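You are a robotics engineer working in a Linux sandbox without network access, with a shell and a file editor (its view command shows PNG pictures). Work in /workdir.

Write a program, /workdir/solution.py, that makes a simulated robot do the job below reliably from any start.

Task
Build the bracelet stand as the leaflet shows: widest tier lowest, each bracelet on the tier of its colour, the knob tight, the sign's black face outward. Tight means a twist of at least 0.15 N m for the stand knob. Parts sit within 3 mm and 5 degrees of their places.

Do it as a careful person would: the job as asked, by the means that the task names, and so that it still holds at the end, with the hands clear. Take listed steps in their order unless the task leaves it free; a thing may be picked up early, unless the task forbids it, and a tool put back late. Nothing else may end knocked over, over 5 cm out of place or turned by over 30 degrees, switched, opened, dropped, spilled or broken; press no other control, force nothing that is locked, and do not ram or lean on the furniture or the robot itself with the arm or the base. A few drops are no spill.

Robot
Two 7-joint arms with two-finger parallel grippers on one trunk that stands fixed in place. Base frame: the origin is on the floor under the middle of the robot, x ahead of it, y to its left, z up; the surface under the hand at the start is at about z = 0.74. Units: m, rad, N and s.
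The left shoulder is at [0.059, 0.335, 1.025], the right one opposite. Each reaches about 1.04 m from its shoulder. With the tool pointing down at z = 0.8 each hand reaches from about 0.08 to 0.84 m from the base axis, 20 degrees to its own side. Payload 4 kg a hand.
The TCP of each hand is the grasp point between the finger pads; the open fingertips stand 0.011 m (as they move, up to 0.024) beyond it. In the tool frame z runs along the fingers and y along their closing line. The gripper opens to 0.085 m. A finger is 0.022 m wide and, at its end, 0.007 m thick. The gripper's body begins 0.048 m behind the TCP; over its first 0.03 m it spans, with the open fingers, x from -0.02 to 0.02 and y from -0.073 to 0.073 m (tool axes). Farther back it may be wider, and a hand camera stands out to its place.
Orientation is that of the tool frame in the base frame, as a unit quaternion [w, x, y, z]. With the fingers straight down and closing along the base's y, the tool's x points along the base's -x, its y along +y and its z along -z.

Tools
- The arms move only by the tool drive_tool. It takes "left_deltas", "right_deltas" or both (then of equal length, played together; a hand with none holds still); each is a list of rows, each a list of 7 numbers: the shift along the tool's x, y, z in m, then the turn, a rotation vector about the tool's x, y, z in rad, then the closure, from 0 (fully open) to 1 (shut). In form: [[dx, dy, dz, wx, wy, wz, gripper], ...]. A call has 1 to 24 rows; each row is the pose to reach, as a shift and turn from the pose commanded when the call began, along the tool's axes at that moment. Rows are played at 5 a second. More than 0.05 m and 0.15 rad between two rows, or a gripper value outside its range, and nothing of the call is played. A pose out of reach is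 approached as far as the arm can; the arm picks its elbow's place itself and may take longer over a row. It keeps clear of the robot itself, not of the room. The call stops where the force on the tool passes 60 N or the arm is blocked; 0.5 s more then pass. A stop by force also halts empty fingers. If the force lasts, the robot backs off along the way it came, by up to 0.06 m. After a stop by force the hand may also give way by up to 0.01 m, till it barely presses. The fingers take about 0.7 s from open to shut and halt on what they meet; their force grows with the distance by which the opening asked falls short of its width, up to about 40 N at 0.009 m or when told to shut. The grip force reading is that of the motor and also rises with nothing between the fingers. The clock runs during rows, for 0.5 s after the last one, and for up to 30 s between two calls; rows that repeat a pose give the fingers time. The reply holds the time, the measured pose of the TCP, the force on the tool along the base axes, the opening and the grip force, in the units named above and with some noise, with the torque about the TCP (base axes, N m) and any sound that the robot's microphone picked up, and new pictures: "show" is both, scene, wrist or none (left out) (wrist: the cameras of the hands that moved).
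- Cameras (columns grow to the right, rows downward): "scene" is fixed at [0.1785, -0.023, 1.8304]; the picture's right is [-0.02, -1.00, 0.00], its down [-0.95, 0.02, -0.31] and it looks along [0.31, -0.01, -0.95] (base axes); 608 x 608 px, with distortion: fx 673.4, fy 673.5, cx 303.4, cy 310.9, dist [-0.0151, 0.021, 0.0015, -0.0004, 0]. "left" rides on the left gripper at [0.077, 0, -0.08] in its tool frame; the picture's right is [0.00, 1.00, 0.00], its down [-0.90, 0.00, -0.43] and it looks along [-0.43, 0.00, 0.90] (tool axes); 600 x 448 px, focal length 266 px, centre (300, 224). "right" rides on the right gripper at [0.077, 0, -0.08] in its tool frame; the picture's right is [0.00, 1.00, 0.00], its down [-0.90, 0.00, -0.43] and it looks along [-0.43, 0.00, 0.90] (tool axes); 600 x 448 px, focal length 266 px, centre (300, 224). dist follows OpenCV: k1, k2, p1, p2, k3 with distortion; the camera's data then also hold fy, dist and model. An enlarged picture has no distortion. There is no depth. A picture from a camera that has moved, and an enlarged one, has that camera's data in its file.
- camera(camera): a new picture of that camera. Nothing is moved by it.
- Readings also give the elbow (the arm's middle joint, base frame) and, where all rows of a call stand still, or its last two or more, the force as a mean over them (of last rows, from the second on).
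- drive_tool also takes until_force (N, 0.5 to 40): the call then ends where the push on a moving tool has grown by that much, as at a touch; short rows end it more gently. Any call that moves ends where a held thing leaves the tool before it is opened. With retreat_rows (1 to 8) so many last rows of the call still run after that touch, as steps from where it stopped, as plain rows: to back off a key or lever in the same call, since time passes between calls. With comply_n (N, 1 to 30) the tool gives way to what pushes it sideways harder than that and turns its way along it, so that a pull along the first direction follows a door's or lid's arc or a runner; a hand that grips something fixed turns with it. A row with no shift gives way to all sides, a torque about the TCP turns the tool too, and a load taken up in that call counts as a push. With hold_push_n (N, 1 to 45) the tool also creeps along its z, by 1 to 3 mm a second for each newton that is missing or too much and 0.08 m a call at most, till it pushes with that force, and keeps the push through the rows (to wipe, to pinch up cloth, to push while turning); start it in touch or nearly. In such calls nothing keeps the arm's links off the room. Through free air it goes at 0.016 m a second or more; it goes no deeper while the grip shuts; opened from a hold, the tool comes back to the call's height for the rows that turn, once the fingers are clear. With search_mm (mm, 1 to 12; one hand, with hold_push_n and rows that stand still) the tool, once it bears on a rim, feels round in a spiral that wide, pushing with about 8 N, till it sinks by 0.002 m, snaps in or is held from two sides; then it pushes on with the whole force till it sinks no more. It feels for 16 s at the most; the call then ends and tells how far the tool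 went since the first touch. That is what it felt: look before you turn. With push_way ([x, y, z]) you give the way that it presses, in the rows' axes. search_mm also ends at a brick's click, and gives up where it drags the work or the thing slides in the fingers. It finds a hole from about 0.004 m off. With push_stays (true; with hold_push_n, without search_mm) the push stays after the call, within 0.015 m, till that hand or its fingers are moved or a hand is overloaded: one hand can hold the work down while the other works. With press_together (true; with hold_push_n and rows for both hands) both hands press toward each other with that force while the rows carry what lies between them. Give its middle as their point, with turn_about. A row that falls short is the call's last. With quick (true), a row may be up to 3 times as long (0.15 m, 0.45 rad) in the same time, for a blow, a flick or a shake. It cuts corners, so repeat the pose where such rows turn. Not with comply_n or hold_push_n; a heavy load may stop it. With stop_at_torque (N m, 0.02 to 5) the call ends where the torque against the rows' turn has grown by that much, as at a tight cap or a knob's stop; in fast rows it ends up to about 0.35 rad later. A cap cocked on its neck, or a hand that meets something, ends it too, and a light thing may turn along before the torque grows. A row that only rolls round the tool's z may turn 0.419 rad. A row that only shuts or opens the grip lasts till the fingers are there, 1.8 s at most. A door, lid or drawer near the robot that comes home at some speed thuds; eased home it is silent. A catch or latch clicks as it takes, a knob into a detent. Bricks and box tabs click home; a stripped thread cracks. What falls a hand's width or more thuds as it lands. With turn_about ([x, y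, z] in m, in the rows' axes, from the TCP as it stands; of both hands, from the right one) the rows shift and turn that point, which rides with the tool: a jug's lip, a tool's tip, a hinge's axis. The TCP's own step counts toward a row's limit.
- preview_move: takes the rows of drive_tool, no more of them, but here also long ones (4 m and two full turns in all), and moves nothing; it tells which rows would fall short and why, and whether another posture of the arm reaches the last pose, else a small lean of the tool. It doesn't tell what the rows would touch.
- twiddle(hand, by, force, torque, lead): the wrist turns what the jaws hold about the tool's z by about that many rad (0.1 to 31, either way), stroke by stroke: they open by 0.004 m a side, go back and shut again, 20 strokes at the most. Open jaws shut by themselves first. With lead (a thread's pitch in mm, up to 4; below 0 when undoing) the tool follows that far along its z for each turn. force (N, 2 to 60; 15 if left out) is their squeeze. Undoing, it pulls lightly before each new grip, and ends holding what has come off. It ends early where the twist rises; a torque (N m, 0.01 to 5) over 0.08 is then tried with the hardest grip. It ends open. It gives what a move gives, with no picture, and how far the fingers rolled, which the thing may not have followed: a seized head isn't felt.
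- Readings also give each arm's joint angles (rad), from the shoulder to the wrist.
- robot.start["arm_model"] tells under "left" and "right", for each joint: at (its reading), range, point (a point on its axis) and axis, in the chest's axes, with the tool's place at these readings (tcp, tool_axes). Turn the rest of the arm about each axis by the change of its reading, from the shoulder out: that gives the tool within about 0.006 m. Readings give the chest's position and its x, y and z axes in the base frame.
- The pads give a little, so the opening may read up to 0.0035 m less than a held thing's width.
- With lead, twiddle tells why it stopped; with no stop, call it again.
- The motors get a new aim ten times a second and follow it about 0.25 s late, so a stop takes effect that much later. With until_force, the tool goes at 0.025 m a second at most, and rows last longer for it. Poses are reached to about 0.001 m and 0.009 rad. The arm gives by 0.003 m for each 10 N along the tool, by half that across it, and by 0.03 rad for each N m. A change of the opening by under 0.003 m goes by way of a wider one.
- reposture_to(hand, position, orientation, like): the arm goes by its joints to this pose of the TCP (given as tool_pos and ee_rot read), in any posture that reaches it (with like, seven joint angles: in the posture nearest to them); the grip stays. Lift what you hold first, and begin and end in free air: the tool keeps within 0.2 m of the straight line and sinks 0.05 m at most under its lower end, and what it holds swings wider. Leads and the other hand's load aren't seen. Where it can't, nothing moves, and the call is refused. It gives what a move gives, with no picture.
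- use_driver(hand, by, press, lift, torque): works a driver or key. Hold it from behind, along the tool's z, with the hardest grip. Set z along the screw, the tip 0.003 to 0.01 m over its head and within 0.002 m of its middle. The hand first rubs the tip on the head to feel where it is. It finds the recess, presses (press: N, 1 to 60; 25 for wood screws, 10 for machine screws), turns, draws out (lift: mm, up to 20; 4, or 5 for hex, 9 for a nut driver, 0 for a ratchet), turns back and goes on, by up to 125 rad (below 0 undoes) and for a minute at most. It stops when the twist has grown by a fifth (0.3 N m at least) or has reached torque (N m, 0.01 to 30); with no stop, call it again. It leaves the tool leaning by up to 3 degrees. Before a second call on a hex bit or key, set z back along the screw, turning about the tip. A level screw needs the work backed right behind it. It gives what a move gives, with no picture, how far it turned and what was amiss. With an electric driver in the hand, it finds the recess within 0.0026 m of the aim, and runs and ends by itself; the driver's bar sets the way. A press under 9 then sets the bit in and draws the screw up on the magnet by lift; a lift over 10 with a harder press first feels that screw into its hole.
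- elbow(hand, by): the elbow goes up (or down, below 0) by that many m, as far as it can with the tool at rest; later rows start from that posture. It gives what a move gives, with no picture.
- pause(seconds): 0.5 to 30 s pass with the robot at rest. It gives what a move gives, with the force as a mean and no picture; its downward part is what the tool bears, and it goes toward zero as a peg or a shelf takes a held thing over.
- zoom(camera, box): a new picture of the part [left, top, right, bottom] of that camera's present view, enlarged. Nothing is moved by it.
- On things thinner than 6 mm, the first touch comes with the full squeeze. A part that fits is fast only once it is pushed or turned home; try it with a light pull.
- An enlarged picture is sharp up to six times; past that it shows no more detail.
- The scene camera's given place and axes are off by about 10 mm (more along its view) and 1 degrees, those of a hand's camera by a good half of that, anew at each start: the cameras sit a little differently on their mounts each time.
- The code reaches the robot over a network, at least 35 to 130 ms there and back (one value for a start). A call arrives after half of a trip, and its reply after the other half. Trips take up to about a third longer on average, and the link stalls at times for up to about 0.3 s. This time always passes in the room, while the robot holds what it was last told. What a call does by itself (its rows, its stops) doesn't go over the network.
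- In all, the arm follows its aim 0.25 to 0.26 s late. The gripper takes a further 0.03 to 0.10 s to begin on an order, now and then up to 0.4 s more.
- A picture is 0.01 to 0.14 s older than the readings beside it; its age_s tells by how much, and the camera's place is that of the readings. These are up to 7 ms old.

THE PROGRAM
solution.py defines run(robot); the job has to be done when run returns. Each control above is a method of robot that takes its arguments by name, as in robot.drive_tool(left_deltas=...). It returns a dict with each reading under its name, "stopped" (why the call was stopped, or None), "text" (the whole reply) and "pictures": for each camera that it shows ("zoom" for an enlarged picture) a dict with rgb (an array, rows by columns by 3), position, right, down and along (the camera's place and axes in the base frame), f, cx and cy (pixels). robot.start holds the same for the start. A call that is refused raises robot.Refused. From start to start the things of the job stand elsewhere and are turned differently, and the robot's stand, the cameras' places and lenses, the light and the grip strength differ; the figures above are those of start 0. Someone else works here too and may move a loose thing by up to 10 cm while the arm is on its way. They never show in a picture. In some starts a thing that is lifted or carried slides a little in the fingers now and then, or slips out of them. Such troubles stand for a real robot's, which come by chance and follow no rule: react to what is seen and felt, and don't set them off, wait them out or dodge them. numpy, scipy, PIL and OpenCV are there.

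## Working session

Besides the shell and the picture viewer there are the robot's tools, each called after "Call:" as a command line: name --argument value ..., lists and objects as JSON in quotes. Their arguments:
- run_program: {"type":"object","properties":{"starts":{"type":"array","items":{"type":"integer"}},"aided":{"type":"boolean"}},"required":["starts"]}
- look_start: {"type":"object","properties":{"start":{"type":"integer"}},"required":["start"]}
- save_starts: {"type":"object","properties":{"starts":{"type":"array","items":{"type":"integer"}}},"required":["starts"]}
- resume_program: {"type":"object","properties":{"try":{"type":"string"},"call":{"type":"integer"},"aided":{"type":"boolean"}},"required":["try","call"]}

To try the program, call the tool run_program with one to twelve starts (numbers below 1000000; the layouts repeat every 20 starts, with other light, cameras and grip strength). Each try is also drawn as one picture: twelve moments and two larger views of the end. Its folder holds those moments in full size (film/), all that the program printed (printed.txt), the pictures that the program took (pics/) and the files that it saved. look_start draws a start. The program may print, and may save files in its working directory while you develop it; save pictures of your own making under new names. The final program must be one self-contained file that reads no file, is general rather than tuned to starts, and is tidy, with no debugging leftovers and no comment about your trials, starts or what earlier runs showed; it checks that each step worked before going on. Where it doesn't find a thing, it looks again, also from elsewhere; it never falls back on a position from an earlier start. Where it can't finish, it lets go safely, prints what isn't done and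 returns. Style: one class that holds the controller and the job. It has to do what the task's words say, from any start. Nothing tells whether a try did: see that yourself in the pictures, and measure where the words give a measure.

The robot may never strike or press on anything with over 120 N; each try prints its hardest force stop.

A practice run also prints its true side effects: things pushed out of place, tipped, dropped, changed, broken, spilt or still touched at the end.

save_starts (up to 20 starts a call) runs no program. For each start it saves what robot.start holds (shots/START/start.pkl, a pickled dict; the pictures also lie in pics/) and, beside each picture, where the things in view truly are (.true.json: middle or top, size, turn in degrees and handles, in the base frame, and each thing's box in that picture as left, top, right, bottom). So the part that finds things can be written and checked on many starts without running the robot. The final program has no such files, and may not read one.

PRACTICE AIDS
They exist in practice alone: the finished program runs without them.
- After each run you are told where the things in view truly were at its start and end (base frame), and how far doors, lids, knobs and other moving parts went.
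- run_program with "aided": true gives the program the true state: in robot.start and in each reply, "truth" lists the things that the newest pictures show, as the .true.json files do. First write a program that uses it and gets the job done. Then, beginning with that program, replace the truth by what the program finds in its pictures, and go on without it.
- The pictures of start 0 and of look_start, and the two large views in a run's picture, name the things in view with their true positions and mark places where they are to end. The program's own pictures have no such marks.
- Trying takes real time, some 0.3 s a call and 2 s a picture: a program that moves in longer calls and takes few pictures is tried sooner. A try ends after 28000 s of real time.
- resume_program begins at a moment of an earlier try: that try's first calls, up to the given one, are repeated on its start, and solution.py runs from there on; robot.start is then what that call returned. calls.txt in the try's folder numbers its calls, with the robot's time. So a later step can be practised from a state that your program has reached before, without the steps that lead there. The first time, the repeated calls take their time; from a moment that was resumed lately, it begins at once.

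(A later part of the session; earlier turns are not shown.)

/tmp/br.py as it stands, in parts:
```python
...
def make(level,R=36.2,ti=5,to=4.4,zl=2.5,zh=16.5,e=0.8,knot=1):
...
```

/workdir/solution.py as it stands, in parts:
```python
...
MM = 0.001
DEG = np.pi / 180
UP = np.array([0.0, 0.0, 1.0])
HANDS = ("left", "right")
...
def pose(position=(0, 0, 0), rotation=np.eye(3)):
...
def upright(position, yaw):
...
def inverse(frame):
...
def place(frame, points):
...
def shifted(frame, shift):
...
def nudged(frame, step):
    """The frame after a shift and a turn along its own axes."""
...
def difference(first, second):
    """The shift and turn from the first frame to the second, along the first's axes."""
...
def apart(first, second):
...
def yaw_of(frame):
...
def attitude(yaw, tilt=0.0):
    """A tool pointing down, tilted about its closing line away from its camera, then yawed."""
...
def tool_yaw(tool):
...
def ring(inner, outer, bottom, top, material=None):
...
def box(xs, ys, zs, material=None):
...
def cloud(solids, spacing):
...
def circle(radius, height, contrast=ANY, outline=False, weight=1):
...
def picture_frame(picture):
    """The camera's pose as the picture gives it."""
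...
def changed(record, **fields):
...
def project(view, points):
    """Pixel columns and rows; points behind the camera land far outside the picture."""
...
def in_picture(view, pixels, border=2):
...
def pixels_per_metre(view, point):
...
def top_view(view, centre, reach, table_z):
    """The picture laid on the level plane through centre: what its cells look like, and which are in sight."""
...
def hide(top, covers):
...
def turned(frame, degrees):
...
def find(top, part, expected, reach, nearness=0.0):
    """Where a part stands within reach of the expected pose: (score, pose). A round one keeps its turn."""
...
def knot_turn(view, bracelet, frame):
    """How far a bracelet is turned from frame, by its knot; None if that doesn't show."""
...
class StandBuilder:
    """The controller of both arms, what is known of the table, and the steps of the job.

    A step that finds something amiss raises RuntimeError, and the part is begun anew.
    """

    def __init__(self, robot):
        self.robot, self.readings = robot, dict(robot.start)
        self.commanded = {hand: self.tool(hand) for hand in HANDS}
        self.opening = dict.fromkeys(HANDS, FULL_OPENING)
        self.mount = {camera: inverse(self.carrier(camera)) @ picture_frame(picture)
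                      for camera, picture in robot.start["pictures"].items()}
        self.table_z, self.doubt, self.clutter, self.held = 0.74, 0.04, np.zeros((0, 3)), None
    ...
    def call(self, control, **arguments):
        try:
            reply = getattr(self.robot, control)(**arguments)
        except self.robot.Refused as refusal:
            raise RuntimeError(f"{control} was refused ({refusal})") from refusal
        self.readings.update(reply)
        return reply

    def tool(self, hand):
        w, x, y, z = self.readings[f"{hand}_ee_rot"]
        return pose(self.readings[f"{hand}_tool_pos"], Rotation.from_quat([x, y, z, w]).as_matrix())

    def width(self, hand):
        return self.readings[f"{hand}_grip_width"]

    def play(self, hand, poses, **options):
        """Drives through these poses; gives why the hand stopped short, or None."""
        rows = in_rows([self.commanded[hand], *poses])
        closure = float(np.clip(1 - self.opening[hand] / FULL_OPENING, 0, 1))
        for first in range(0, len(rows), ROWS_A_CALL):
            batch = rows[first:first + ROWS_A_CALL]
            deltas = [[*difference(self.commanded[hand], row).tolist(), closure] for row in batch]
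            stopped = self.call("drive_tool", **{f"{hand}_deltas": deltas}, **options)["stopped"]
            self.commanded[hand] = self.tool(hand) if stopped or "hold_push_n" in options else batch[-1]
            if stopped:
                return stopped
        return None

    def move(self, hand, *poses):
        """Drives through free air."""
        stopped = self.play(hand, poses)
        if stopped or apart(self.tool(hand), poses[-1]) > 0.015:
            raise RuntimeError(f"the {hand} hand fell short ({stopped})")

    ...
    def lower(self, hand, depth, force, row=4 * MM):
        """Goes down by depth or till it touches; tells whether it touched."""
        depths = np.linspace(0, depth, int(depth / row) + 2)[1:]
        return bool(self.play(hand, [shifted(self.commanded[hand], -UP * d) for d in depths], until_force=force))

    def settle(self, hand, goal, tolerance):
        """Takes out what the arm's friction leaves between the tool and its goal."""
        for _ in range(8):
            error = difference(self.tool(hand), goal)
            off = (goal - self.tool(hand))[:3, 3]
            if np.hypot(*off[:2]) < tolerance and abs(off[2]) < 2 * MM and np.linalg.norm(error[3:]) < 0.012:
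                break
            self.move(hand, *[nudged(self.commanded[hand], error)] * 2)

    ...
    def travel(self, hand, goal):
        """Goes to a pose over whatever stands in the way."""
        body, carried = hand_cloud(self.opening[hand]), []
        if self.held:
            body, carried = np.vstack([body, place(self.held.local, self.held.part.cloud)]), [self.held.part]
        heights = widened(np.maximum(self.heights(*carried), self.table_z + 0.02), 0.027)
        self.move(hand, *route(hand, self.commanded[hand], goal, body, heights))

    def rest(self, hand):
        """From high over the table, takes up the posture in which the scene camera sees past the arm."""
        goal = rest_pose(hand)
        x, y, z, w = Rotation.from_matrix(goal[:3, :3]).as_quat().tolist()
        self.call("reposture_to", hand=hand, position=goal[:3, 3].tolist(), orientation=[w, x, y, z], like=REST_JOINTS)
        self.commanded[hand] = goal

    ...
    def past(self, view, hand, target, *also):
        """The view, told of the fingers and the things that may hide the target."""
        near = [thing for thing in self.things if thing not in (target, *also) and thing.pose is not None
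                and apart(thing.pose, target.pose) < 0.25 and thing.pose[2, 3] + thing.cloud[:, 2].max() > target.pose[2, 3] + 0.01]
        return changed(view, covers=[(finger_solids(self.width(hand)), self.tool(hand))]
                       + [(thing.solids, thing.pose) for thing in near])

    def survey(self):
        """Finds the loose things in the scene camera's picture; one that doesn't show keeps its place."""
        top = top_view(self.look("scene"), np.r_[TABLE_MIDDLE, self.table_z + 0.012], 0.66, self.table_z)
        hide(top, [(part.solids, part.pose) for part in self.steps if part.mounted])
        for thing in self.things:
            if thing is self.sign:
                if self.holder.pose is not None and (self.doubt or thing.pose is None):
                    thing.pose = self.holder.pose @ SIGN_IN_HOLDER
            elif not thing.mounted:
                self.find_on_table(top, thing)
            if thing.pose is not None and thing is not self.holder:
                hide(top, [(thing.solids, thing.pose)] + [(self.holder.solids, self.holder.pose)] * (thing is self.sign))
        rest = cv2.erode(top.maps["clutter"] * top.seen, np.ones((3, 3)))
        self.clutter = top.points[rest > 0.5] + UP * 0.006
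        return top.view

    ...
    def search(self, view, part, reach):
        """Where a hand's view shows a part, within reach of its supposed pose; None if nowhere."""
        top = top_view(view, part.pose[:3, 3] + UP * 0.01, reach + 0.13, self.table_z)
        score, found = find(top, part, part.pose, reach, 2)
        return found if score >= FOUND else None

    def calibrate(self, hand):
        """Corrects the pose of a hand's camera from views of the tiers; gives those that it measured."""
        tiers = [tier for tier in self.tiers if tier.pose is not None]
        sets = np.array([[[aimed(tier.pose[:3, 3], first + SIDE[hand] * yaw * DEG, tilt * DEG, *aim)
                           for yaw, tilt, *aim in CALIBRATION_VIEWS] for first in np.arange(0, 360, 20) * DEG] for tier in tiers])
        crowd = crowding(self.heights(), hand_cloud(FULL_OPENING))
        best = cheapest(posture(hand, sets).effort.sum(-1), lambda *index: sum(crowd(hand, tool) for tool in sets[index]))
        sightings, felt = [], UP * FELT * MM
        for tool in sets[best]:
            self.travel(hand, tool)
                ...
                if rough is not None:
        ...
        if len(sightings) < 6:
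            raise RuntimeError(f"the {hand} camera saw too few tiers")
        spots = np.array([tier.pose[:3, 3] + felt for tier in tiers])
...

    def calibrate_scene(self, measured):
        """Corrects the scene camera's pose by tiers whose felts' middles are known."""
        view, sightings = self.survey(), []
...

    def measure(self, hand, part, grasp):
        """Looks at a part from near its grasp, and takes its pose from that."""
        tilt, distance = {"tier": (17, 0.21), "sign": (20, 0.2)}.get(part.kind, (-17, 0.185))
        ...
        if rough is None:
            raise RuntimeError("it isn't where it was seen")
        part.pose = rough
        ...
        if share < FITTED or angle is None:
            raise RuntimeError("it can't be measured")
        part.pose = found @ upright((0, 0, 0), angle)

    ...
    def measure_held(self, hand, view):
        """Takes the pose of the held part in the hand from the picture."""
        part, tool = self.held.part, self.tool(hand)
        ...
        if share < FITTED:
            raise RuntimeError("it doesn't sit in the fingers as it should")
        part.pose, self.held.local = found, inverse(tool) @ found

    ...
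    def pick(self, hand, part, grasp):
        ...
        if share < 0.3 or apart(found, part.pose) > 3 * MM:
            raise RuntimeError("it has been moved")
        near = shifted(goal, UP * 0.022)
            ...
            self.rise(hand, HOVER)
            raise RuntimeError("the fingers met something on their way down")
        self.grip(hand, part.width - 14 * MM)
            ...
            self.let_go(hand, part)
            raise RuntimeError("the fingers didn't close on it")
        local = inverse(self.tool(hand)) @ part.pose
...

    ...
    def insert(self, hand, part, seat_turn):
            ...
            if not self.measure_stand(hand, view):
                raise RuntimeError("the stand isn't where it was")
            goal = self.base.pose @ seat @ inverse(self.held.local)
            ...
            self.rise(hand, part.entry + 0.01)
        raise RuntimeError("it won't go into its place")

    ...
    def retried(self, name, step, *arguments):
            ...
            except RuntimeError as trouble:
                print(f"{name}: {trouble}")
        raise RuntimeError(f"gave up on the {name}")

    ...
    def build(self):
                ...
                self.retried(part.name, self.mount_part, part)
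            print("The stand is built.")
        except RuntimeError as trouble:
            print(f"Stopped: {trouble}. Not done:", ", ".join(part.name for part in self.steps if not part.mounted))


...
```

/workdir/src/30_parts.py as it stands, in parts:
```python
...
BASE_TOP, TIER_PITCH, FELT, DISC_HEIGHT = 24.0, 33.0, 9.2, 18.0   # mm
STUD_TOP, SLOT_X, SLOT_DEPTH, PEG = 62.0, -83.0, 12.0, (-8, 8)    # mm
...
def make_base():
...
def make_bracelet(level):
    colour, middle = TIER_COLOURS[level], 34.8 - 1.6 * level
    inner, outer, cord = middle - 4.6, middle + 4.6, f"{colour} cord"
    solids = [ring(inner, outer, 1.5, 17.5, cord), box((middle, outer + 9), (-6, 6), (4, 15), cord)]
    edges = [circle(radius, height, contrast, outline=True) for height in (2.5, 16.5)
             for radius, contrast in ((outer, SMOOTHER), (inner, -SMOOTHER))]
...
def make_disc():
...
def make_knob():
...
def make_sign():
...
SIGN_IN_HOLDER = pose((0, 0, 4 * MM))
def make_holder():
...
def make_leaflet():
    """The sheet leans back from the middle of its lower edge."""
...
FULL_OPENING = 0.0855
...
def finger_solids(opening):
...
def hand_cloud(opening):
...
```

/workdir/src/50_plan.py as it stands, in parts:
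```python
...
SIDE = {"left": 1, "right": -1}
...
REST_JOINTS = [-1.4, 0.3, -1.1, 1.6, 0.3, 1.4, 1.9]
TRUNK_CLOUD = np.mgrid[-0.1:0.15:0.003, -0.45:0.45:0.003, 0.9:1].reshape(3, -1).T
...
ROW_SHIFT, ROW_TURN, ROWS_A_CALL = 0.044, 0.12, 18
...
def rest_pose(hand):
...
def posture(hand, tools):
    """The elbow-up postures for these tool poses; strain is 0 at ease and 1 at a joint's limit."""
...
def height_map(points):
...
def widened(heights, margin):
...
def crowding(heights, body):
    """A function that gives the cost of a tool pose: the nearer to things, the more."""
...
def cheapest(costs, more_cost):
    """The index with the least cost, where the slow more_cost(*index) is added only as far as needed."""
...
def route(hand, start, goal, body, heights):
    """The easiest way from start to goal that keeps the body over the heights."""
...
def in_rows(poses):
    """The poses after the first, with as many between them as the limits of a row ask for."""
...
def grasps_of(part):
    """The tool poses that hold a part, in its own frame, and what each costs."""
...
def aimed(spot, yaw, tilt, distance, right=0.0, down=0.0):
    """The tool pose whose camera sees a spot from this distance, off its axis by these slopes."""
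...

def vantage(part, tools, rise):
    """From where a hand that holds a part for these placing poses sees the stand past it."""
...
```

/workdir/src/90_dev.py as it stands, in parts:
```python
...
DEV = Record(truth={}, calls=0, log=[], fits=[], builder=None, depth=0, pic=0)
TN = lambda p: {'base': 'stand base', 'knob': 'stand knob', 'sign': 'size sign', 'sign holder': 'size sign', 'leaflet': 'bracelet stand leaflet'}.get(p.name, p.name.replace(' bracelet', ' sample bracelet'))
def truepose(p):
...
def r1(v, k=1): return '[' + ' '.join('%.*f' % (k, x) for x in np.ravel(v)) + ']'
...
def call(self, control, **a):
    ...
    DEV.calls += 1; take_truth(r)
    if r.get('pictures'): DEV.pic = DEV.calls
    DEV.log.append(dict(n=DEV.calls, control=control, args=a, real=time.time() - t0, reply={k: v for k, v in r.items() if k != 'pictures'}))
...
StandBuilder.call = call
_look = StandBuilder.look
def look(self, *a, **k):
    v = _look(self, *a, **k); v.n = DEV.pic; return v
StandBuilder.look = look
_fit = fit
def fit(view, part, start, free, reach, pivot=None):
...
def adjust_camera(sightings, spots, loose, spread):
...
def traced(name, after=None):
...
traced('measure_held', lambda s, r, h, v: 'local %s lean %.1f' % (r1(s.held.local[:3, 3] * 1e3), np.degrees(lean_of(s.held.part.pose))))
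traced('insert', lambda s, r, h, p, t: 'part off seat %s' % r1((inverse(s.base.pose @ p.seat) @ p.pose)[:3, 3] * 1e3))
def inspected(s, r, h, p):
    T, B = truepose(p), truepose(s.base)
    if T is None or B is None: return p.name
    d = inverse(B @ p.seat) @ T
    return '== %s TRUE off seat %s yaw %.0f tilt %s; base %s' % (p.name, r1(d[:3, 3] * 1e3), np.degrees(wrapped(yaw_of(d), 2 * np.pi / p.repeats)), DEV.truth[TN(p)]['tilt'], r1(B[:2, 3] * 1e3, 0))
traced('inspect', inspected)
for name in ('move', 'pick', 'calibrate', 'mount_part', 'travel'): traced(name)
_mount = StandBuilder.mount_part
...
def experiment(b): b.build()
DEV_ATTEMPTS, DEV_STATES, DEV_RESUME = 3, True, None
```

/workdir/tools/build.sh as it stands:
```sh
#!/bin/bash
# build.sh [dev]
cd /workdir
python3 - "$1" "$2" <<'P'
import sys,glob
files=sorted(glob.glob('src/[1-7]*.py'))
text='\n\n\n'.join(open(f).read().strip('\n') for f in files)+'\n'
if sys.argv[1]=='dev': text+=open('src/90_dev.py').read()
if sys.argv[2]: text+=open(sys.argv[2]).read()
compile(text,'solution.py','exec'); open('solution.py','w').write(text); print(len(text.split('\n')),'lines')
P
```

```bash
cd /workdir && python3 - <<'E'
s=open('src/30_parts.py').read()
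s=s.replace('''34.8 - 1.6 * level
    inner, outer, cord = middle - 4.6, middle + 4.6, f"{colour} cord"
    solids = [ring(inner, outer, 1.5, 17.5, cord), box((middle, outer + 9), (-6, 6), (4, 15), cord)]
    edges = [circle(radius, height, contrast, outline=True) for height in (2.5, 16.5)''','''36.2 - 1.6 * level
    inner, outer, cord = middle - 4.6, middle + 4.5, f"{colour} cord"
    solids = [ring(inner, outer, 3, 16.5, cord), box((middle, outer + 8), (-6, 6), (4, 15), cord)]
    edges = [circle(radius, height, contrast, outline=True) for height in (4, 15.5)''')
open('src/30_parts.py','w').write(s)
E
cat > src/60_job.py <<'E'
# ---------------------------------------------------------------- the job

TABLE_MIDDLE = np.array([0.52, -0.03])
FOUND, FITTED = 0.4, 0.5      # the least score of a find, and share of a fit, that count
ATTEMPTS = 6
HOVER = 0.045
KNOB_TORQUE, KNOB_PITCH = 0.25, 1.25      # N m, mm
PEG_PLAY = 2 * DEG                        # how far a tier turns either way on its peg
# Yaw and tilt in degrees, distance, and the slopes at which a tier is off the camera's axis.
CALIBRATION_VIEWS = ((0, -25, 0.3, 0.6, 0.1), (0, 0, 0.2, -0.6, -0.25), (60, 20, 0.3, -0.6, -0.25),
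                     (120, -25, 0.3, -0.6, 0.1), (120, 20, 0.22, 0.6, -0.4), (180, -25, 0.2, 0, -0.1),
                     (180, 20, 0.25, -0.6, -0.4))


def freedom(x, y, z, lean=0.0, yaw=0.0):
    """How far a part may be from where it is thought to be, from mm and degrees."""
    return np.array([x * MM, y * MM, z * MM, lean * DEG, lean * DEG, yaw * DEG])


class StandBuilder:
    """The controller of both arms, what is known of the table, and the steps of the job.

    A step that finds something amiss raises RuntimeError, and the part is begun anew.
    """

    def __init__(self, robot):
        self.robot, self.readings = robot, dict(robot.start)
        self.commanded = {hand: self.tool(hand) for hand in HANDS}
        self.opening = dict.fromkeys(HANDS, FULL_OPENING)
        self.mount = {camera: inverse(self.carrier(camera)) @ picture_frame(picture)
                      for camera, picture in robot.start["pictures"].items()}
        self.table_z, self.doubt, self.clutter, self.held = 0.74, 0.04, np.zeros((0, 3)), None
        self.base, self.holder, self.leaflet = make_base(), make_holder(), make_leaflet()
        self.disc, self.knob, self.sign = make_disc(), make_knob(), make_sign()
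        self.tiers, self.bracelets = ([make(level) for level in range(5)] for make in (make_tier, make_bracelet))
        self.steps = [part for pair in zip(self.tiers, self.bracelets) for part in pair]
        self.steps += [self.disc, self.knob, self.sign]
        self.things = [self.leaflet, self.base, self.holder, self.sign, *self.tiers, self.disc, *self.bracelets, self.knob]

    # ------------------------------------------------------------ moving

    def call(self, control, **arguments):
        try:
            reply = getattr(self.robot, control)(**arguments)
        except self.robot.Refused as refusal:
            raise RuntimeError(f"{control} was refused ({refusal})") from refusal
        self.readings.update(reply)
        return reply

    def tool(self, hand):
        w, x, y, z = self.readings[f"{hand}_ee_rot"]
        return pose(self.readings[f"{hand}_tool_pos"], Rotation.from_quat([x, y, z, w]).as_matrix())

    def width(self, hand):
        return self.readings[f"{hand}_grip_width"]

    def above(self, hand, goal):
        return self.tool(hand)[2, 3] - goal[2, 3]

    def play(self, hand, poses, **options):
        """Drives through these poses; gives why the hand stopped short, or None."""
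        rows = in_rows([self.commanded[hand], *poses])
        closure = float(1 - self.opening[hand] / FULL_OPENING)
        for first in range(0, len(rows), ROWS_A_CALL):
            batch = rows[first:first + ROWS_A_CALL]
            deltas = [[*difference(self.commanded[hand], row).tolist(), closure] for row in batch]
            stopped = self.call("drive_tool", **{f"{hand}_deltas": deltas}, **options)["stopped"]
            self.commanded[hand] = self.tool(hand) if stopped or "hold_push_n" in options else batch[-1]
            if self.held and self.width(hand) < self.held.width - 3.5 * MM - 0.05 * self.held.width:
                self.held.part.pose, self.held = None, None
                raise RuntimeError("it slipped out of the fingers")
            if stopped:
                return stopped
        return None

    def move(self, hand, *poses):
        """Drives through free air."""
        stopped, off = self.play(hand, poses), apart(self.tool(hand), poses[-1])
        if off > 4.5 * MM:
            self.commanded[hand] = self.tool(hand)
        if stopped or off > 0.02:
            raise RuntimeError(f"the {hand} hand fell short ({stopped})")

    def rise(self, hand, height):
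        self.move(hand, shifted(self.commanded[hand], UP * height))

    def lower(self, hand, depth, force, row=4 * MM):
        """Goes down by depth or till it touches; tells whether it touched."""
        depths = np.linspace(0, depth, int(abs(depth) / row) + 2)[1:]
        return bool(self.play(hand, [shifted(self.commanded[hand], -UP * d) for d in depths], until_force=force))

    def spin(self, hand, centre, angle, row, **options):
        """Turns the tool about the upright through centre."""
        angles = np.linspace(0, angle, int(abs(angle) / row) + 2)[1:]
        start = shifted(self.commanded[hand], -centre)
        return self.play(hand, [upright(centre, a) @ start for a in angles], **options)

    def settle(self, hand, goal, tolerance):
        """Takes out what the arm's friction leaves between the tool and its goal."""
        for _ in range(8):
            error, off = difference(self.tool(hand), goal), (goal - self.tool(hand))[:3, 3]
            if np.hypot(*off[:2]) < tolerance and abs(off[2]) < 2 * MM and np.linalg.norm(error[3:]) < 0.012:
                break
            self.move(hand, *[nudged(self.commanded[hand], error)] * 2)

    def grip(self, hand, opening):
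        self.opening[hand] = np.clip(opening, 0, FULL_OPENING)
        self.play(hand, [self.commanded[hand]])

    def heights(self, *without):
        clouds = [place(thing.pose, thing.cloud) for thing in self.things if thing.pose is not None and thing not in without]
        heights = height_map(np.vstack([TRUNK_CLOUD, self.clutter, *clouds]))
        return widened(heights, self.doubt) if self.doubt else heights

    def travel(self, hand, goal):
        """Goes to a pose over whatever stands in the way."""
        body, carried = hand_cloud(self.opening[hand]), []
        if self.held:
            body, carried = np.vstack([body, place(self.held.local, self.held.part.cloud)]), [self.held.part]
        heights = widened(np.maximum(self.heights(*carried), self.table_z + 0.02), 0.027)
        self.move(hand, *route(hand, self.commanded[hand], goal, body, heights))

    def park(self, hand):
        """Goes up, and from there to the posture in which the scene camera sees past the arm."""
        goal, here = rest_pose(hand), self.commanded[hand]
        if apart(here, goal) > 0:
            self.play(hand, [shifted(here, UP * max(goal[2, 3] - here[2, 3], 0))])
            x, y, z, w = Rotation.from_matrix(goal[:3, :3]).as_quat().tolist()
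            self.call("reposture_to", hand=hand, position=goal[:3, 3].tolist(), orientation=[w, x, y, z], like=REST_JOINTS)
            self.commanded[hand], self.opening[hand] = goal, FULL_OPENING

    # ------------------------------------------------------------ seeing

    def carrier(self, camera):
        return self.tool(camera) if camera in HANDS else np.eye(4)

    def look(self, camera):
        self.call("pause", seconds=0.5)
        return make_view(self.call("camera", camera=camera)["pictures"][camera], self.carrier(camera) @ self.mount[camera])

    def closer(self, hand, view, part):
        """An enlarged picture of a part, from where the hand has just taken this view."""
        spot, size = place(part.pose, part.cloud.mean(0)), np.array(view.rgb.shape[1::-1])
        radius = (1.25 * np.abs(part.cloud[:, :2]).max() + 0.008) * pixels_per_metre(view, spot)
        half = size / size[1] * np.clip(radius, size[1] / 12, size[1] / 2)
        middle = np.clip(project(view, spot), half, size - half)
        window = np.round([*(middle - half), *(middle + half)]).astype(int).tolist()
        return self.past(make_view(self.call("zoom", camera=hand, box=window)["pictures"]["zoom"], view.camera), hand, part)

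    def past(self, view, hand, target, *also):
        """The view, told of the fingers and the things that may hide the target."""
        near = [thing for thing in self.things if thing not in (target, *also) and thing.pose is not None
                and apart(thing.pose, target.pose) < 0.3 and thing.pose[2, 3] + thing.cloud[:, 2].max() > target.pose[2, 3] + 0.012]
        return changed(view, covers=[(finger_solids(self.width(hand)), self.tool(hand))]
                       + [(thing.solids, thing.pose) for thing in near])

    def survey(self):
        """Finds the loose things in the scene camera's picture; one that doesn't show keeps its place."""
        top = top_view(self.look("scene"), np.r_[TABLE_MIDDLE, self.table_z + 0.012], 0.66, self.table_z)
        hide(top, [(part.solids, part.pose) for part in self.steps if part.mounted])
        for thing in self.things:
            if thing is not self.sign and not thing.mounted:
                self.find_on_table(top, thing)
            if thing.pose is not None:
                hide(top, [(thing.solids, thing.pose)])
        self.clutter = top.points[cv2.erode(top.maps["clutter"] * top.seen, np.ones((3, 3))) > 0.5] + UP * 0.006
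        return top.view

    def find_on_table(self, top, thing):
        score = 0
        if thing.pose is not None:
            score, found = find(top, thing, thing.pose, 0.01)
        if score < FOUND:
            middle, reach, nearness = TABLE_MIDDLE, 0.6, 0.5
            if thing is self.leaflet:
                middle, reach = (0.72, 0), 0.3
            elif thing is self.knob and self.base.pose is not None:
                middle, nearness = self.base.pose[:2, 3], 5
            score, found = find(top, thing, pose((*middle, self.table_z)), reach, nearness)
        if score >= FOUND and thing.pose is None and thing is self.holder:
            self.sign.pose = found @ SIGN_IN_HOLDER
        if score >= FOUND and (thing.pose is None or apart(found, thing.pose) > 5 * MM):
            thing.pose = found

    def look_around(self, thing):
        """Seeks a thing that the scene camera doesn't show with the hands' cameras, all over the table."""
        for hand in HANDS:
            for x, y in ((0.38, 0.3), (0.62, 0.3), (0.62, 0.04), (0.38, 0.04)):
                if thing.pose is None:
                    self.travel(hand, aimed(np.array([x, y * SIDE[hand], self.table_z]), SIDE[hand] * np.pi / 2, -15 * DEG, 0.42))
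                    covers = [(other.solids, other.pose) for other in self.things if other.pose is not None]
                    view = changed(self.look(hand), covers=covers + [(finger_solids(self.width(hand)), self.tool(hand))])
                    self.find_on_table(top_view(view, np.r_[TABLE_MIDDLE, self.table_z + 0.012], 0.66, self.table_z), thing)
            self.park(hand)
        if thing.pose is None:
            raise RuntimeError(f"the {thing.name} is nowhere to be seen")

    def search(self, view, part, reach):
        """Where a hand's view shows a part, within reach of its supposed pose; None if nowhere."""
        top = top_view(view, part.pose[:3, 3] + UP * 0.01, reach + 0.13, self.table_z)
        score, found = find(top, part, part.pose, reach, 2)
        return found if score >= FOUND else None

    def calibrate(self, hand):
        """Corrects the pose of a hand's camera from views of the tiers; gives those that it measured."""
        self.survey()
        tiers = [tier for tier in self.tiers if tier.pose is not None]
        if not tiers:
            raise RuntimeError("no tier shows")
        sets = np.array([[[aimed(tier.pose[:3, 3], first + SIDE[hand] * yaw * DEG, tilt * DEG, *aim)
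                           for yaw, tilt, *aim in CALIBRATION_VIEWS] for first in np.arange(0, 360, 20) * DEG] for tier in tiers])
        crowd = crowding(self.heights(), hand_cloud(FULL_OPENING))
        best = cheapest(posture(hand, sets).effort.sum(-1), lambda *index: sum(crowd(hand, tool) for tool in sets[index]))
        sightings, felt = [], UP * FELT * MM
        for tool in sets[best]:
            self.travel(hand, tool)
            wide = self.look(hand)
            for index, tier in enumerate(tiers):
                if not in_picture(wide, project(wide, tier.pose[:3, 3]), 0) or apart(wide.camera, tier.pose) > 0.42:
                    continue
                view = self.past(wide, hand, tier)
                rough = self.search(view, tier, 0.11)
                if rough is not None:
                    found, share = fit(view, tier, rough, freedom(20, 20, 10), 5 * MM)
                    if share > 0.7:
                        sightings.append((view, index, project(view, found[:3, 3] + felt)))
                        tier.pose = pose((*found[:2, 3], self.table_z))
        self.park(hand)
        if len(sightings) < 6:
            raise RuntimeError("it saw too few tiers")
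        spots = np.array([(*tier.pose[:2, 3], self.table_z) + felt for tier in tiers])
        step, spots, errors = adjust_camera(sightings, spots, (0.05, 2 * MM if hand == HANDS[0] else 0.3 * MM), (4 * MM, 0.6 * DEG))
        if errors.max() > 3:
            raise RuntimeError("its views of the tiers disagree")
        self.mount[hand] = nudged(self.mount[hand], step)
        self.table_z = spots[0, 2] - felt[2]
        return [(tiers[index], spots[index]) for index in {index for _, index, _ in sightings}]

    def calibrate_scene(self, measured):
        """Corrects the scene camera's pose by tiers whose felts' middles are known."""
        self.forget()
        view = self.survey()
        sightings = [(view, index, project(view, tier.pose[:3, 3] + UP * FELT * MM))
                     for index, (tier, _) in enumerate(measured) if tier.pose is not None]
        step = adjust_camera(sightings, np.array([spot for _, spot in measured]), (MM, 0.1 * MM), (0.015, DEG))[0]
        self.mount["scene"], self.doubt = nudged(self.mount["scene"], step), 0
        self.forget()

    def forget(self):
        for thing in self.things:
            thing.pose = None

    def measure(self, hand, part, grasp):
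        """Looks at a part from near its grasp, and takes its pose from that."""
        tilt, distance = {"tier": (17, 0.21), "sign": (20, 0.2)}.get(part.kind, (-17, 0.185))
        yaws = yaw_of(part.pose) + DEG * (np.arange(-50, 51, 10) if part is self.sign else np.arange(0, 360, 10))
        tools = np.array([aimed(place(part.pose, part.cloud.mean(0)), yaw, tilt * DEG, distance) for yaw in yaws])
        arm, crowd = posture(hand, tools), crowding(self.heights(), hand_cloud(self.opening[hand]))
        best = cheapest(arm.effort + 0.15 * np.abs(arm.roll - posture(hand, grasp).roll), lambda i: crowd(hand, tools[i]))
        self.travel(hand, tools[best])
        wide = self.look(hand)
        if part is self.sign and apart(part.pose, self.holder.pose) < 0.02:
            rough = self.search(self.past(wide, hand, self.holder, part), self.holder, 0.02)
            rough = None if rough is None else rough @ SIGN_IN_HOLDER
        else:
            rough = self.search(self.past(wide, hand, part), part, 0.12)
        if rough is None:
            raise RuntimeError("it isn't where it was seen")
        part.pose = rough
        view = self.closer(hand, wide, part)
        found, share = fit(view, part, rough, freedom(10, 10, 0.3, 0, 6 * (part is self.sign)), 4 * MM)
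        angle = {"tier": label_turn, "bracelet": knot_turn}.get(part.kind, lambda *_: 0)(view, part, found)
        if share < FITTED or angle is None:
            raise RuntimeError("it can't be measured")
        part.pose = found @ upright((0, 0, 0), angle)

    def measure_stand(self, hand, view, part):
        """Takes the stand's pose from its base, and from the topmost part that this one goes on."""
        below = [other for other in (*self.tiers, self.disc) if other.mounted and part is not self.sign]
        frame, share = fit(self.past(view, hand, self.base), self.base, self.base.pose, freedom(6, 6, 0.5, 0, 4), 6 * MM)
        if below:
            start = (frame if share > FITTED else self.base.pose) @ below[-1].seat
            found, share = fit(self.past(view, hand, below[-1]), below[-1], start, freedom(6, 6, 0.3), 4 * MM)
            frame = found @ inverse(below[-1].seat)
        if share < FITTED:
            raise RuntimeError("the stand isn't where it was")
        change = frame @ inverse(self.base.pose)
        for thing in self.things:
            if thing.mounted or thing is self.base:
                thing.pose = change @ thing.pose

    def measure_held(self, hand, view):
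        """Takes the pose of the held part in the hand from the picture."""
        part, tool = self.held.part, self.tool(hand)
        part.pose = tool @ self.held.local
        view = changed(view, covers=[(finger_solids(self.width(hand)), tool)])
        if part is self.sign:
            found, share = fit(view, part, part.pose, freedom(0.5, 5, 0.3), 5 * MM)
        else:
            found, share = fit(view, part, part.pose, np.array([6 * MM, MM, 4 * MM, 0.3 * DEG, 4 * DEG, 0]), 5 * MM, tool)
        if share < (0.3 if part is self.sign else FITTED):
            raise RuntimeError("it doesn't sit in the fingers as it should")
        part.pose, self.held.local = found, inverse(tool) @ found

    # ------------------------------------------------------------ taking a part

    def plan(self, part, hands):
        """The best hand, grasp (in the part's frame) and seat (in the base's) for taking a part to its place."""
        grasps, grasp_costs = grasps_of(part)
        angles = np.arange(0, 360, 15)
        seats = np.array(turned(part.seat, angles))
        seat_costs = np.where(angles % (360 / part.repeats) == 0, 0, 8 if part.kind == "bracelet" else np.inf)
        takes, puts = part.pose @ grasps, self.base.pose @ seats[None] @ grasps[:, None]
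        body = hand_cloud(self.room_for(part))
        stand = [self.base] + [other for other in self.steps if other.mounted and part is not self.sign]
        under = [self.holder] * (part is self.sign) + stand * int(part.pose[2, 3] > self.table_z + 0.008)
        crowd_take, crowd_put = (crowding(self.heights(part, *others), body) for others in (under, stand))
        costs = []
        for hand in hands:
            take, put, over = (posture(hand, tools) for tools in (takes[:, None], puts, vantage(part, puts)))
            rolls = np.abs(take.roll - put.roll) + np.abs(take.roll - posture(hand, self.commanded[hand]).roll)
            threading = np.maximum(KNOB_START_TURN - put.roll - 2.5, 0) * (part is self.knob)
            costs.append(take.effort + put.effort + over.effort + 0.1 * rolls + 3 * threading + grasp_costs[:, None] + seat_costs)
        side, grasp, seat = cheapest(np.array(costs), lambda i, j, k: crowd_take(hands[i], takes[j]) + crowd_put(hands[i], puts[j, k]))
        return hands[side], grasps[grasp], seats[seat]

    def room_for(self, part):
        return min(part.width + (10 if part is self.sign else 20) * MM, FULL_OPENING)

    def pick(self, hand, part, grasp):
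        """Grips a measured part, after a look at whether it is still there."""
        goal = part.pose @ grasp
        self.opening[hand] = self.room_for(part)
        self.travel(hand, shifted(goal, UP * HOVER))
        found, share = fit(self.past(self.look(hand), hand, part), part, part.pose, freedom(5, 5, 0.3), 3 * MM)
        if share < 0.3 or apart(found, part.pose) > 3.5 * MM:
            raise RuntimeError("it has been moved")
        near = shifted(goal, UP * 0.022)
        self.move(hand, near)
        self.settle(hand, near, np.clip((self.opening[hand] - part.width) / 8, 0.6 * MM, 1.5 * MM))
        if self.lower(hand, self.above(hand, goal), 8):
            raise RuntimeError("the fingers met something on their way down")
        self.grip(hand, part.width - 16 * MM)
        if abs(self.width(hand) - part.width + 1.5 * MM) > (7 if part.kind == "bracelet" else 3) * MM:
            self.let_go(hand, part)
            raise RuntimeError("the fingers didn't close on it")
        local = inverse(self.tool(hand)) @ part.pose
        local[1, 3] = 0
        self.held = Record(part=part, local=local, origin=part.pose, width=self.width(hand))

    def let_go(self, hand, part):
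        if self.held:
            part.pose, self.held = self.tool(hand) @ self.held.local, None
        self.grip(hand, self.room_for(part))
        self.rise(hand, HOVER + part.entry / 2)

    def put_back(self, hand):
        self.travel(hand, shifted(self.held.origin @ inverse(self.held.local), UP * 0.025))
        self.lower(hand, 0.04, 5)
        self.let_go(hand, self.held.part)

    # ------------------------------------------------------------ setting a part in its place

    def placing(self, seat):
        """The tool pose that has the held part on this seat."""
        return self.base.pose @ seat @ inverse(self.held.local)

    def set_down(self, hand, part, goal):
        """From over its goal, lowers the held part till it touches; tells whether it got there."""
        near = shifted(goal, UP * (6 * MM if part.kind == "bracelet" else part.entry + 3.5 * MM))
        force, row, tolerance = (3, 1.2 * MM, 0.4 * MM) if part is self.sign else (5, 2.5 * MM, 0.8 * MM)
        if not self.lower(hand, self.commanded[hand][2, 3] - near[2, 3], force):
            self.settle(hand, near, tolerance)
            self.lower(hand, self.above(hand, goal) + 6 * MM, force, row)
        return self.above(hand, goal) < (5 if part.kind == "bracelet" else 3) * MM

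    def work_in(self, hand, part, goal):
        """Presses on a part that has stopped on its peg or stud, and turns it to and fro till it sinks."""
        for angle in (7, -14, 7):
            centre = (self.tool(hand) @ self.held.local)[:3, 3]
            self.spin(hand, centre, angle * DEG, DEG, hold_push_n=12, stop_at_torque=0.15)
            if self.above(hand, goal) < part.entry - 4 * MM:
                break
        else:
            self.feel_for_hole(hand)
        self.lower(hand, part.entry + 5 * MM, 5, 2.5 * MM)
        return self.above(hand, goal) < 3 * MM

    def feel_for_hole(self, hand):
        down = (-self.tool(hand)[2, :3]).tolist()
        self.play(hand, [self.commanded[hand]] * 3, hold_push_n=10, search_mm=4, push_way=down)

    def square_up(self, hand):
        """Stands the sign on the base in front of the slot and grips it anew, so that it is level at a known height."""
        spot = pose(np.array([SLOT_X - 10, 0, BASE_TOP]) * MM)
        self.move(hand, shifted(self.placing(spot), UP * 0.018))
        self.lower(hand, 0.03, 3, 2 * MM)
        held, self.held = self.held, None
        self.grip(hand, 9 * MM)
        self.grip(hand, 0)
        standing = self.tool(hand) @ held.local
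        held.local = inverse(self.tool(hand)) @ upright((*standing[:2, 3], (self.base.pose @ spot)[2, 3]), yaw_of(standing))
        self.held = held

    def insert(self, hand, part, seat):
        """Brings the held part to its seat, measuring both just before; a knob only onto its thread."""
        self.rise(hand, 0.03)
        for attempt in range(5):
            if part is not self.sign or attempt == 0:
                self.travel(hand, vantage(part, self.placing(seat)))
            if part is self.sign:
                if attempt == 0:
                    part.pose = self.tool(hand) @ self.held.local
                    self.measure_stand(hand, self.look(hand), part)
                self.square_up(hand)
            view = self.look(hand)
            self.measure_held(hand, view)
            self.measure_stand(hand, view, part)
            goal = self.placing(seat)
            if part is self.sign:
                self.rise(hand, 5 * MM)
            self.move(hand, shifted(goal, UP * (part.entry + (5 * MM if part is self.sign else 0.018))))
            if self.set_down(hand, part, goal):
                return
            if part is self.knob and self.start_thread(hand, goal):
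                return
            if part.kind in ("tier", "disc") and self.work_in(hand, part, goal):
                return
            self.rise(hand, part.entry + 0.015)
        raise RuntimeError("it won't go into its place")

    def start_thread(self, hand, goal):
        """Gets the knob over the tip of the stud and gives it a first turn; tells whether it sank in."""
        self.feel_for_hole(hand)
        if self.above(hand, goal) > self.knob.entry - 1.8 * MM:
            return False
        self.spin(hand, (self.tool(hand) @ self.held.local)[:3, 3], -KNOB_START_TURN, 0.115, hold_push_n=6)
        self.lower(hand, 4 * MM, 3, 2 * MM)
        return True

    def tighten(self, hand):
        """Screws the knob down, then takes out the twist that this has left between the tiers."""
        self.held, self.knob.pose = None, self.base.pose @ self.knob.seat
        self.grip(hand, self.knob.width + 12 * MM)
        axis = self.knob.pose[:3, 3]
        self.settle(hand, pose((*axis[:2], self.tool(hand)[2, 3]), attitude(tool_yaw(self.tool(hand)))), 0.8 * MM)
        for _ in range(7):
            stopped = self.call("twiddle", hand=hand, by=31, lead=KNOB_PITCH, torque=KNOB_TORQUE)["stopped"]
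            self.commanded[hand] = self.tool(hand)
            if stopped:
                break
        if "twist" not in (stopped or ""):
            self.let_go(hand, self.knob)
            self.knob.pose = None
            raise RuntimeError(f"it didn't come tight ({stopped})")
        self.grip(hand, self.knob.width - 6 * MM)
        for plays in (9, -7, 5, -3, 1):
            self.spin(hand, self.tool(hand)[:3, 3], plays * PEG_PLAY, 2 * DEG, stop_at_torque=0.1)

    def inspect(self, hand, part, seat, grasp):
        """Measures a part that has been let go; tells whether it sits in its place."""
        if part is not self.knob:
            self.travel(hand, vantage(part, self.base.pose @ seat @ grasp))
        view = self.look(hand)
        if part is self.sign:
            found, share = fit(self.past(view, hand, part), part, part.pose, freedom(1, 5, 0.5), 8 * MM)
        elif part is self.knob:
            found, share = fit(self.closer(hand, view, part), part, part.pose, freedom(0.3, 0.3, 5), 5 * MM)
        elif part.kind == "bracelet":
            close = self.closer(hand, view, part)
            found, share = fit(close, part, part.pose, freedom(5, 5, 1, 1), 5 * MM)
            found = found @ upright((0, 0, 0), knot_turn(close, part, found) or 0)
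        else:
            found, share = fit(self.past(view, hand, part), part, part.pose, freedom(5, 5, 5, 3), 5 * MM)
        if share < (0.3 if part is self.sign else FITTED):
            raise RuntimeError("it doesn't show in its place")
        part.pose = found
        off = difference(self.base.pose @ seat, found)
        return np.hypot(*off[:2]) < 2.3 * MM and abs(off[2]) < 3 * MM and (part.kind != "bracelet" or abs(off[5]) < 3.5 * DEG)

    def mount_part(self, part):
        self.survey()
        for thing in (self.leaflet, self.base, self.holder if part is self.sign else part):
            if thing.pose is None:
                self.look_around(thing)
        hand, grasp, _ = self.plan(part, HANDS)
        try:
            self.measure(hand, part, part.pose @ grasp)
            _, grasp, seat = self.plan(part, [hand])
            self.pick(hand, part, grasp)
            self.insert(hand, part, seat)
            if part is self.knob:
                self.tighten(hand)
            self.let_go(hand, part)
            for _ in range(3):
                part.mounted = self.inspect(hand, part, seat, grasp)
                if part.mounted or part.kind != "bracelet":
                    break
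                self.pick(hand, part, grasp)
                self.move(hand, shifted(self.tool(hand), UP * 8 * MM), shifted(self.placing(seat), UP * 8 * MM))
                self.set_down(hand, part, self.placing(seat))
                self.let_go(hand, part)
            if not part.mounted:
                raise RuntimeError("it sits off its place")
        finally:
            if self.held:
                self.put_back(hand)
            self.park(hand)

    def retried(self, name, step, *arguments):
        for _ in range(ATTEMPTS):
            try:
                for hand in HANDS:
                    self.park(hand)
                return step(*arguments)
            except RuntimeError as trouble:
                print(f"{name}: {trouble}")
        raise RuntimeError(f"gave up on the {name}")

    def prepare(self):
        self.calibrate_scene([tier for hand in HANDS for tier in self.retried(f"{hand} camera", self.calibrate, hand)])

    def build(self):
        try:
            self.prepare()
            for part in self.steps:
                self.retried(part.name, self.mount_part, part)
            print("The stand is built.")
        except RuntimeError as trouble:
            print(f"Stopped: {trouble}. Not done:", ", ".join(part.name for part in self.steps if not part.mounted))


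def run(robot):
    StandBuilder(robot).build()
E
python3 - <<'E'
s=open('/workdir/src/60_job.py').read()
s=s.replace("KNOB_TORQUE, KNOB_PITCH = 0.25, 1.25      # N m, mm","KNOB_TORQUE, KNOB_PITCH = 0.25, 1.25      # N m, mm\nKNOB_START_TURN = 1.5")
open('/workdir/src/60_job.py','w').write(s)
s=open('/workdir/src/50_plan.py').read()
s=s.replace("def vantage(part, tools, rise):","def vantage(part, tools, rise=0.07):")
open('/workdir/src/50_plan.py','w').write(s)
s=open('/workdir/src/90_dev.py').read()
s=s.replace("""def look(self, *a, **k):
    v = _look(self, *a, **k); v.n = DEV.pic; return v
StandBuilder.look = look
""","""_make_view = make_view
def make_view(*a, **k):
    v = _make_view(*a, **k); v.n = DEV.pic; return v
""").replace("_look = StandBuilder.look\n","")
s=s.replace("traced('insert', lambda s, r, h, p, t: 'part off seat %s' % r1((inverse(s.base.pose @ p.seat) @ p.pose)[:3, 3] * 1e3))",
"""for name in ('set_down', 'work_in'): traced(name, lambda s, r, h, p, g: '%s off %s' % (r, r1((s.tool(h) - g)[:3, 3] * 1e3)))
traced('start_thread', lambda s, r, h, g: '%s off %s' % (r, r1((s.tool(h) - g)[:3, 3] * 1e3)))""")
s=s.replace("""def inspected(s, r, h, p):
    T, B = truepose(p), truepose(s.base)
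    if T is None or B is None: return p.name
    d = inverse(B @ p.seat) @ T
    return '== %s TRUE""","""def inspected(s, r, h, p, seat, g):
    T, B = truepose(p), truepose(s.base); o = difference(s.base.pose @ seat, p.pose)
    seen = '== %s %s seen %s %s' % (p.name, r, r1(o[:3] * 1e3), r1(np.degrees(o[3:])))
    if T is None or B is None: return seen
    d = inverse(B @ seat) @ T
    return '%s TRUE""").replace("base %s' % (p.name, r1(d","base %s' % (seen, r1(d")
s=s.replace("for name in ('move', 'pick',","for name in ('play', 'insert', 'tighten', 'look_around', 'measure_stand', 'move', 'pick',")
s=s.replace("DEV_ATTEMPTS, DEV_STATES, DEV_RESUME = 3,","DEV_ATTEMPTS, DEV_STATES, DEV_RESUME = 4,")
open('/workdir/src/90_dev.py','w').write(s)
E
tools/build.sh dev; python3 - <<'E'
exec(open('/workdir/tools/dev.py').read())
t=pose((0.47,-0.06,0.98),attitude(-2.3))
for a in (0,0.5): print(a,posture('right',nudged(t,np.array([0,0,0,0,0,a]))).roll,posture('left',nudged(pose((0.47,-0.06,0.98),attitude(2)),np.array([0,0,0,0,0,a]))).roll)
E
python3 -m pyflakes solution.py 2>&1 | head
```

```text
1472 lines
0 -0.019121011357345133 -0.16498184010342118
0.5 -0.5191210113573452 -0.6649818401034212
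python3.13: No module named pyflakes
```

```bash
cd /workdir && ls && wc -l src/* solution.py && cat tools/build.sh
```

```text
exp
pics
runs
shots
solution.py
src
start0
tools
    96 src/10_geometry.py
    93 src/20_shapes.py
   135 src/30_parts.py
   320 src/40_vision.py
   178 src/50_plan.py
   535 src/60_job.py
   114 src/90_dev.py
  1471 solution.py
  2942 total
#!/bin/bash
# build.sh [dev]
cd /workdir
python3 - "$1" "$2" <<'P'
import sys,glob
files=sorted(glob.glob('src/[1-7]*.py'))
text='\n\n\n'.join(open(f).read().strip('\n') for f in files)+'\n'
if sys.argv[1]=='dev': text+=open('src/90_dev.py').read()
if sys.argv[2]: text+=open(sys.argv[2]).read()
compile(text,'solution.py','exec'); open('solution.py','w').write(text); print(len(text.split('\n')),'lines')
P
```

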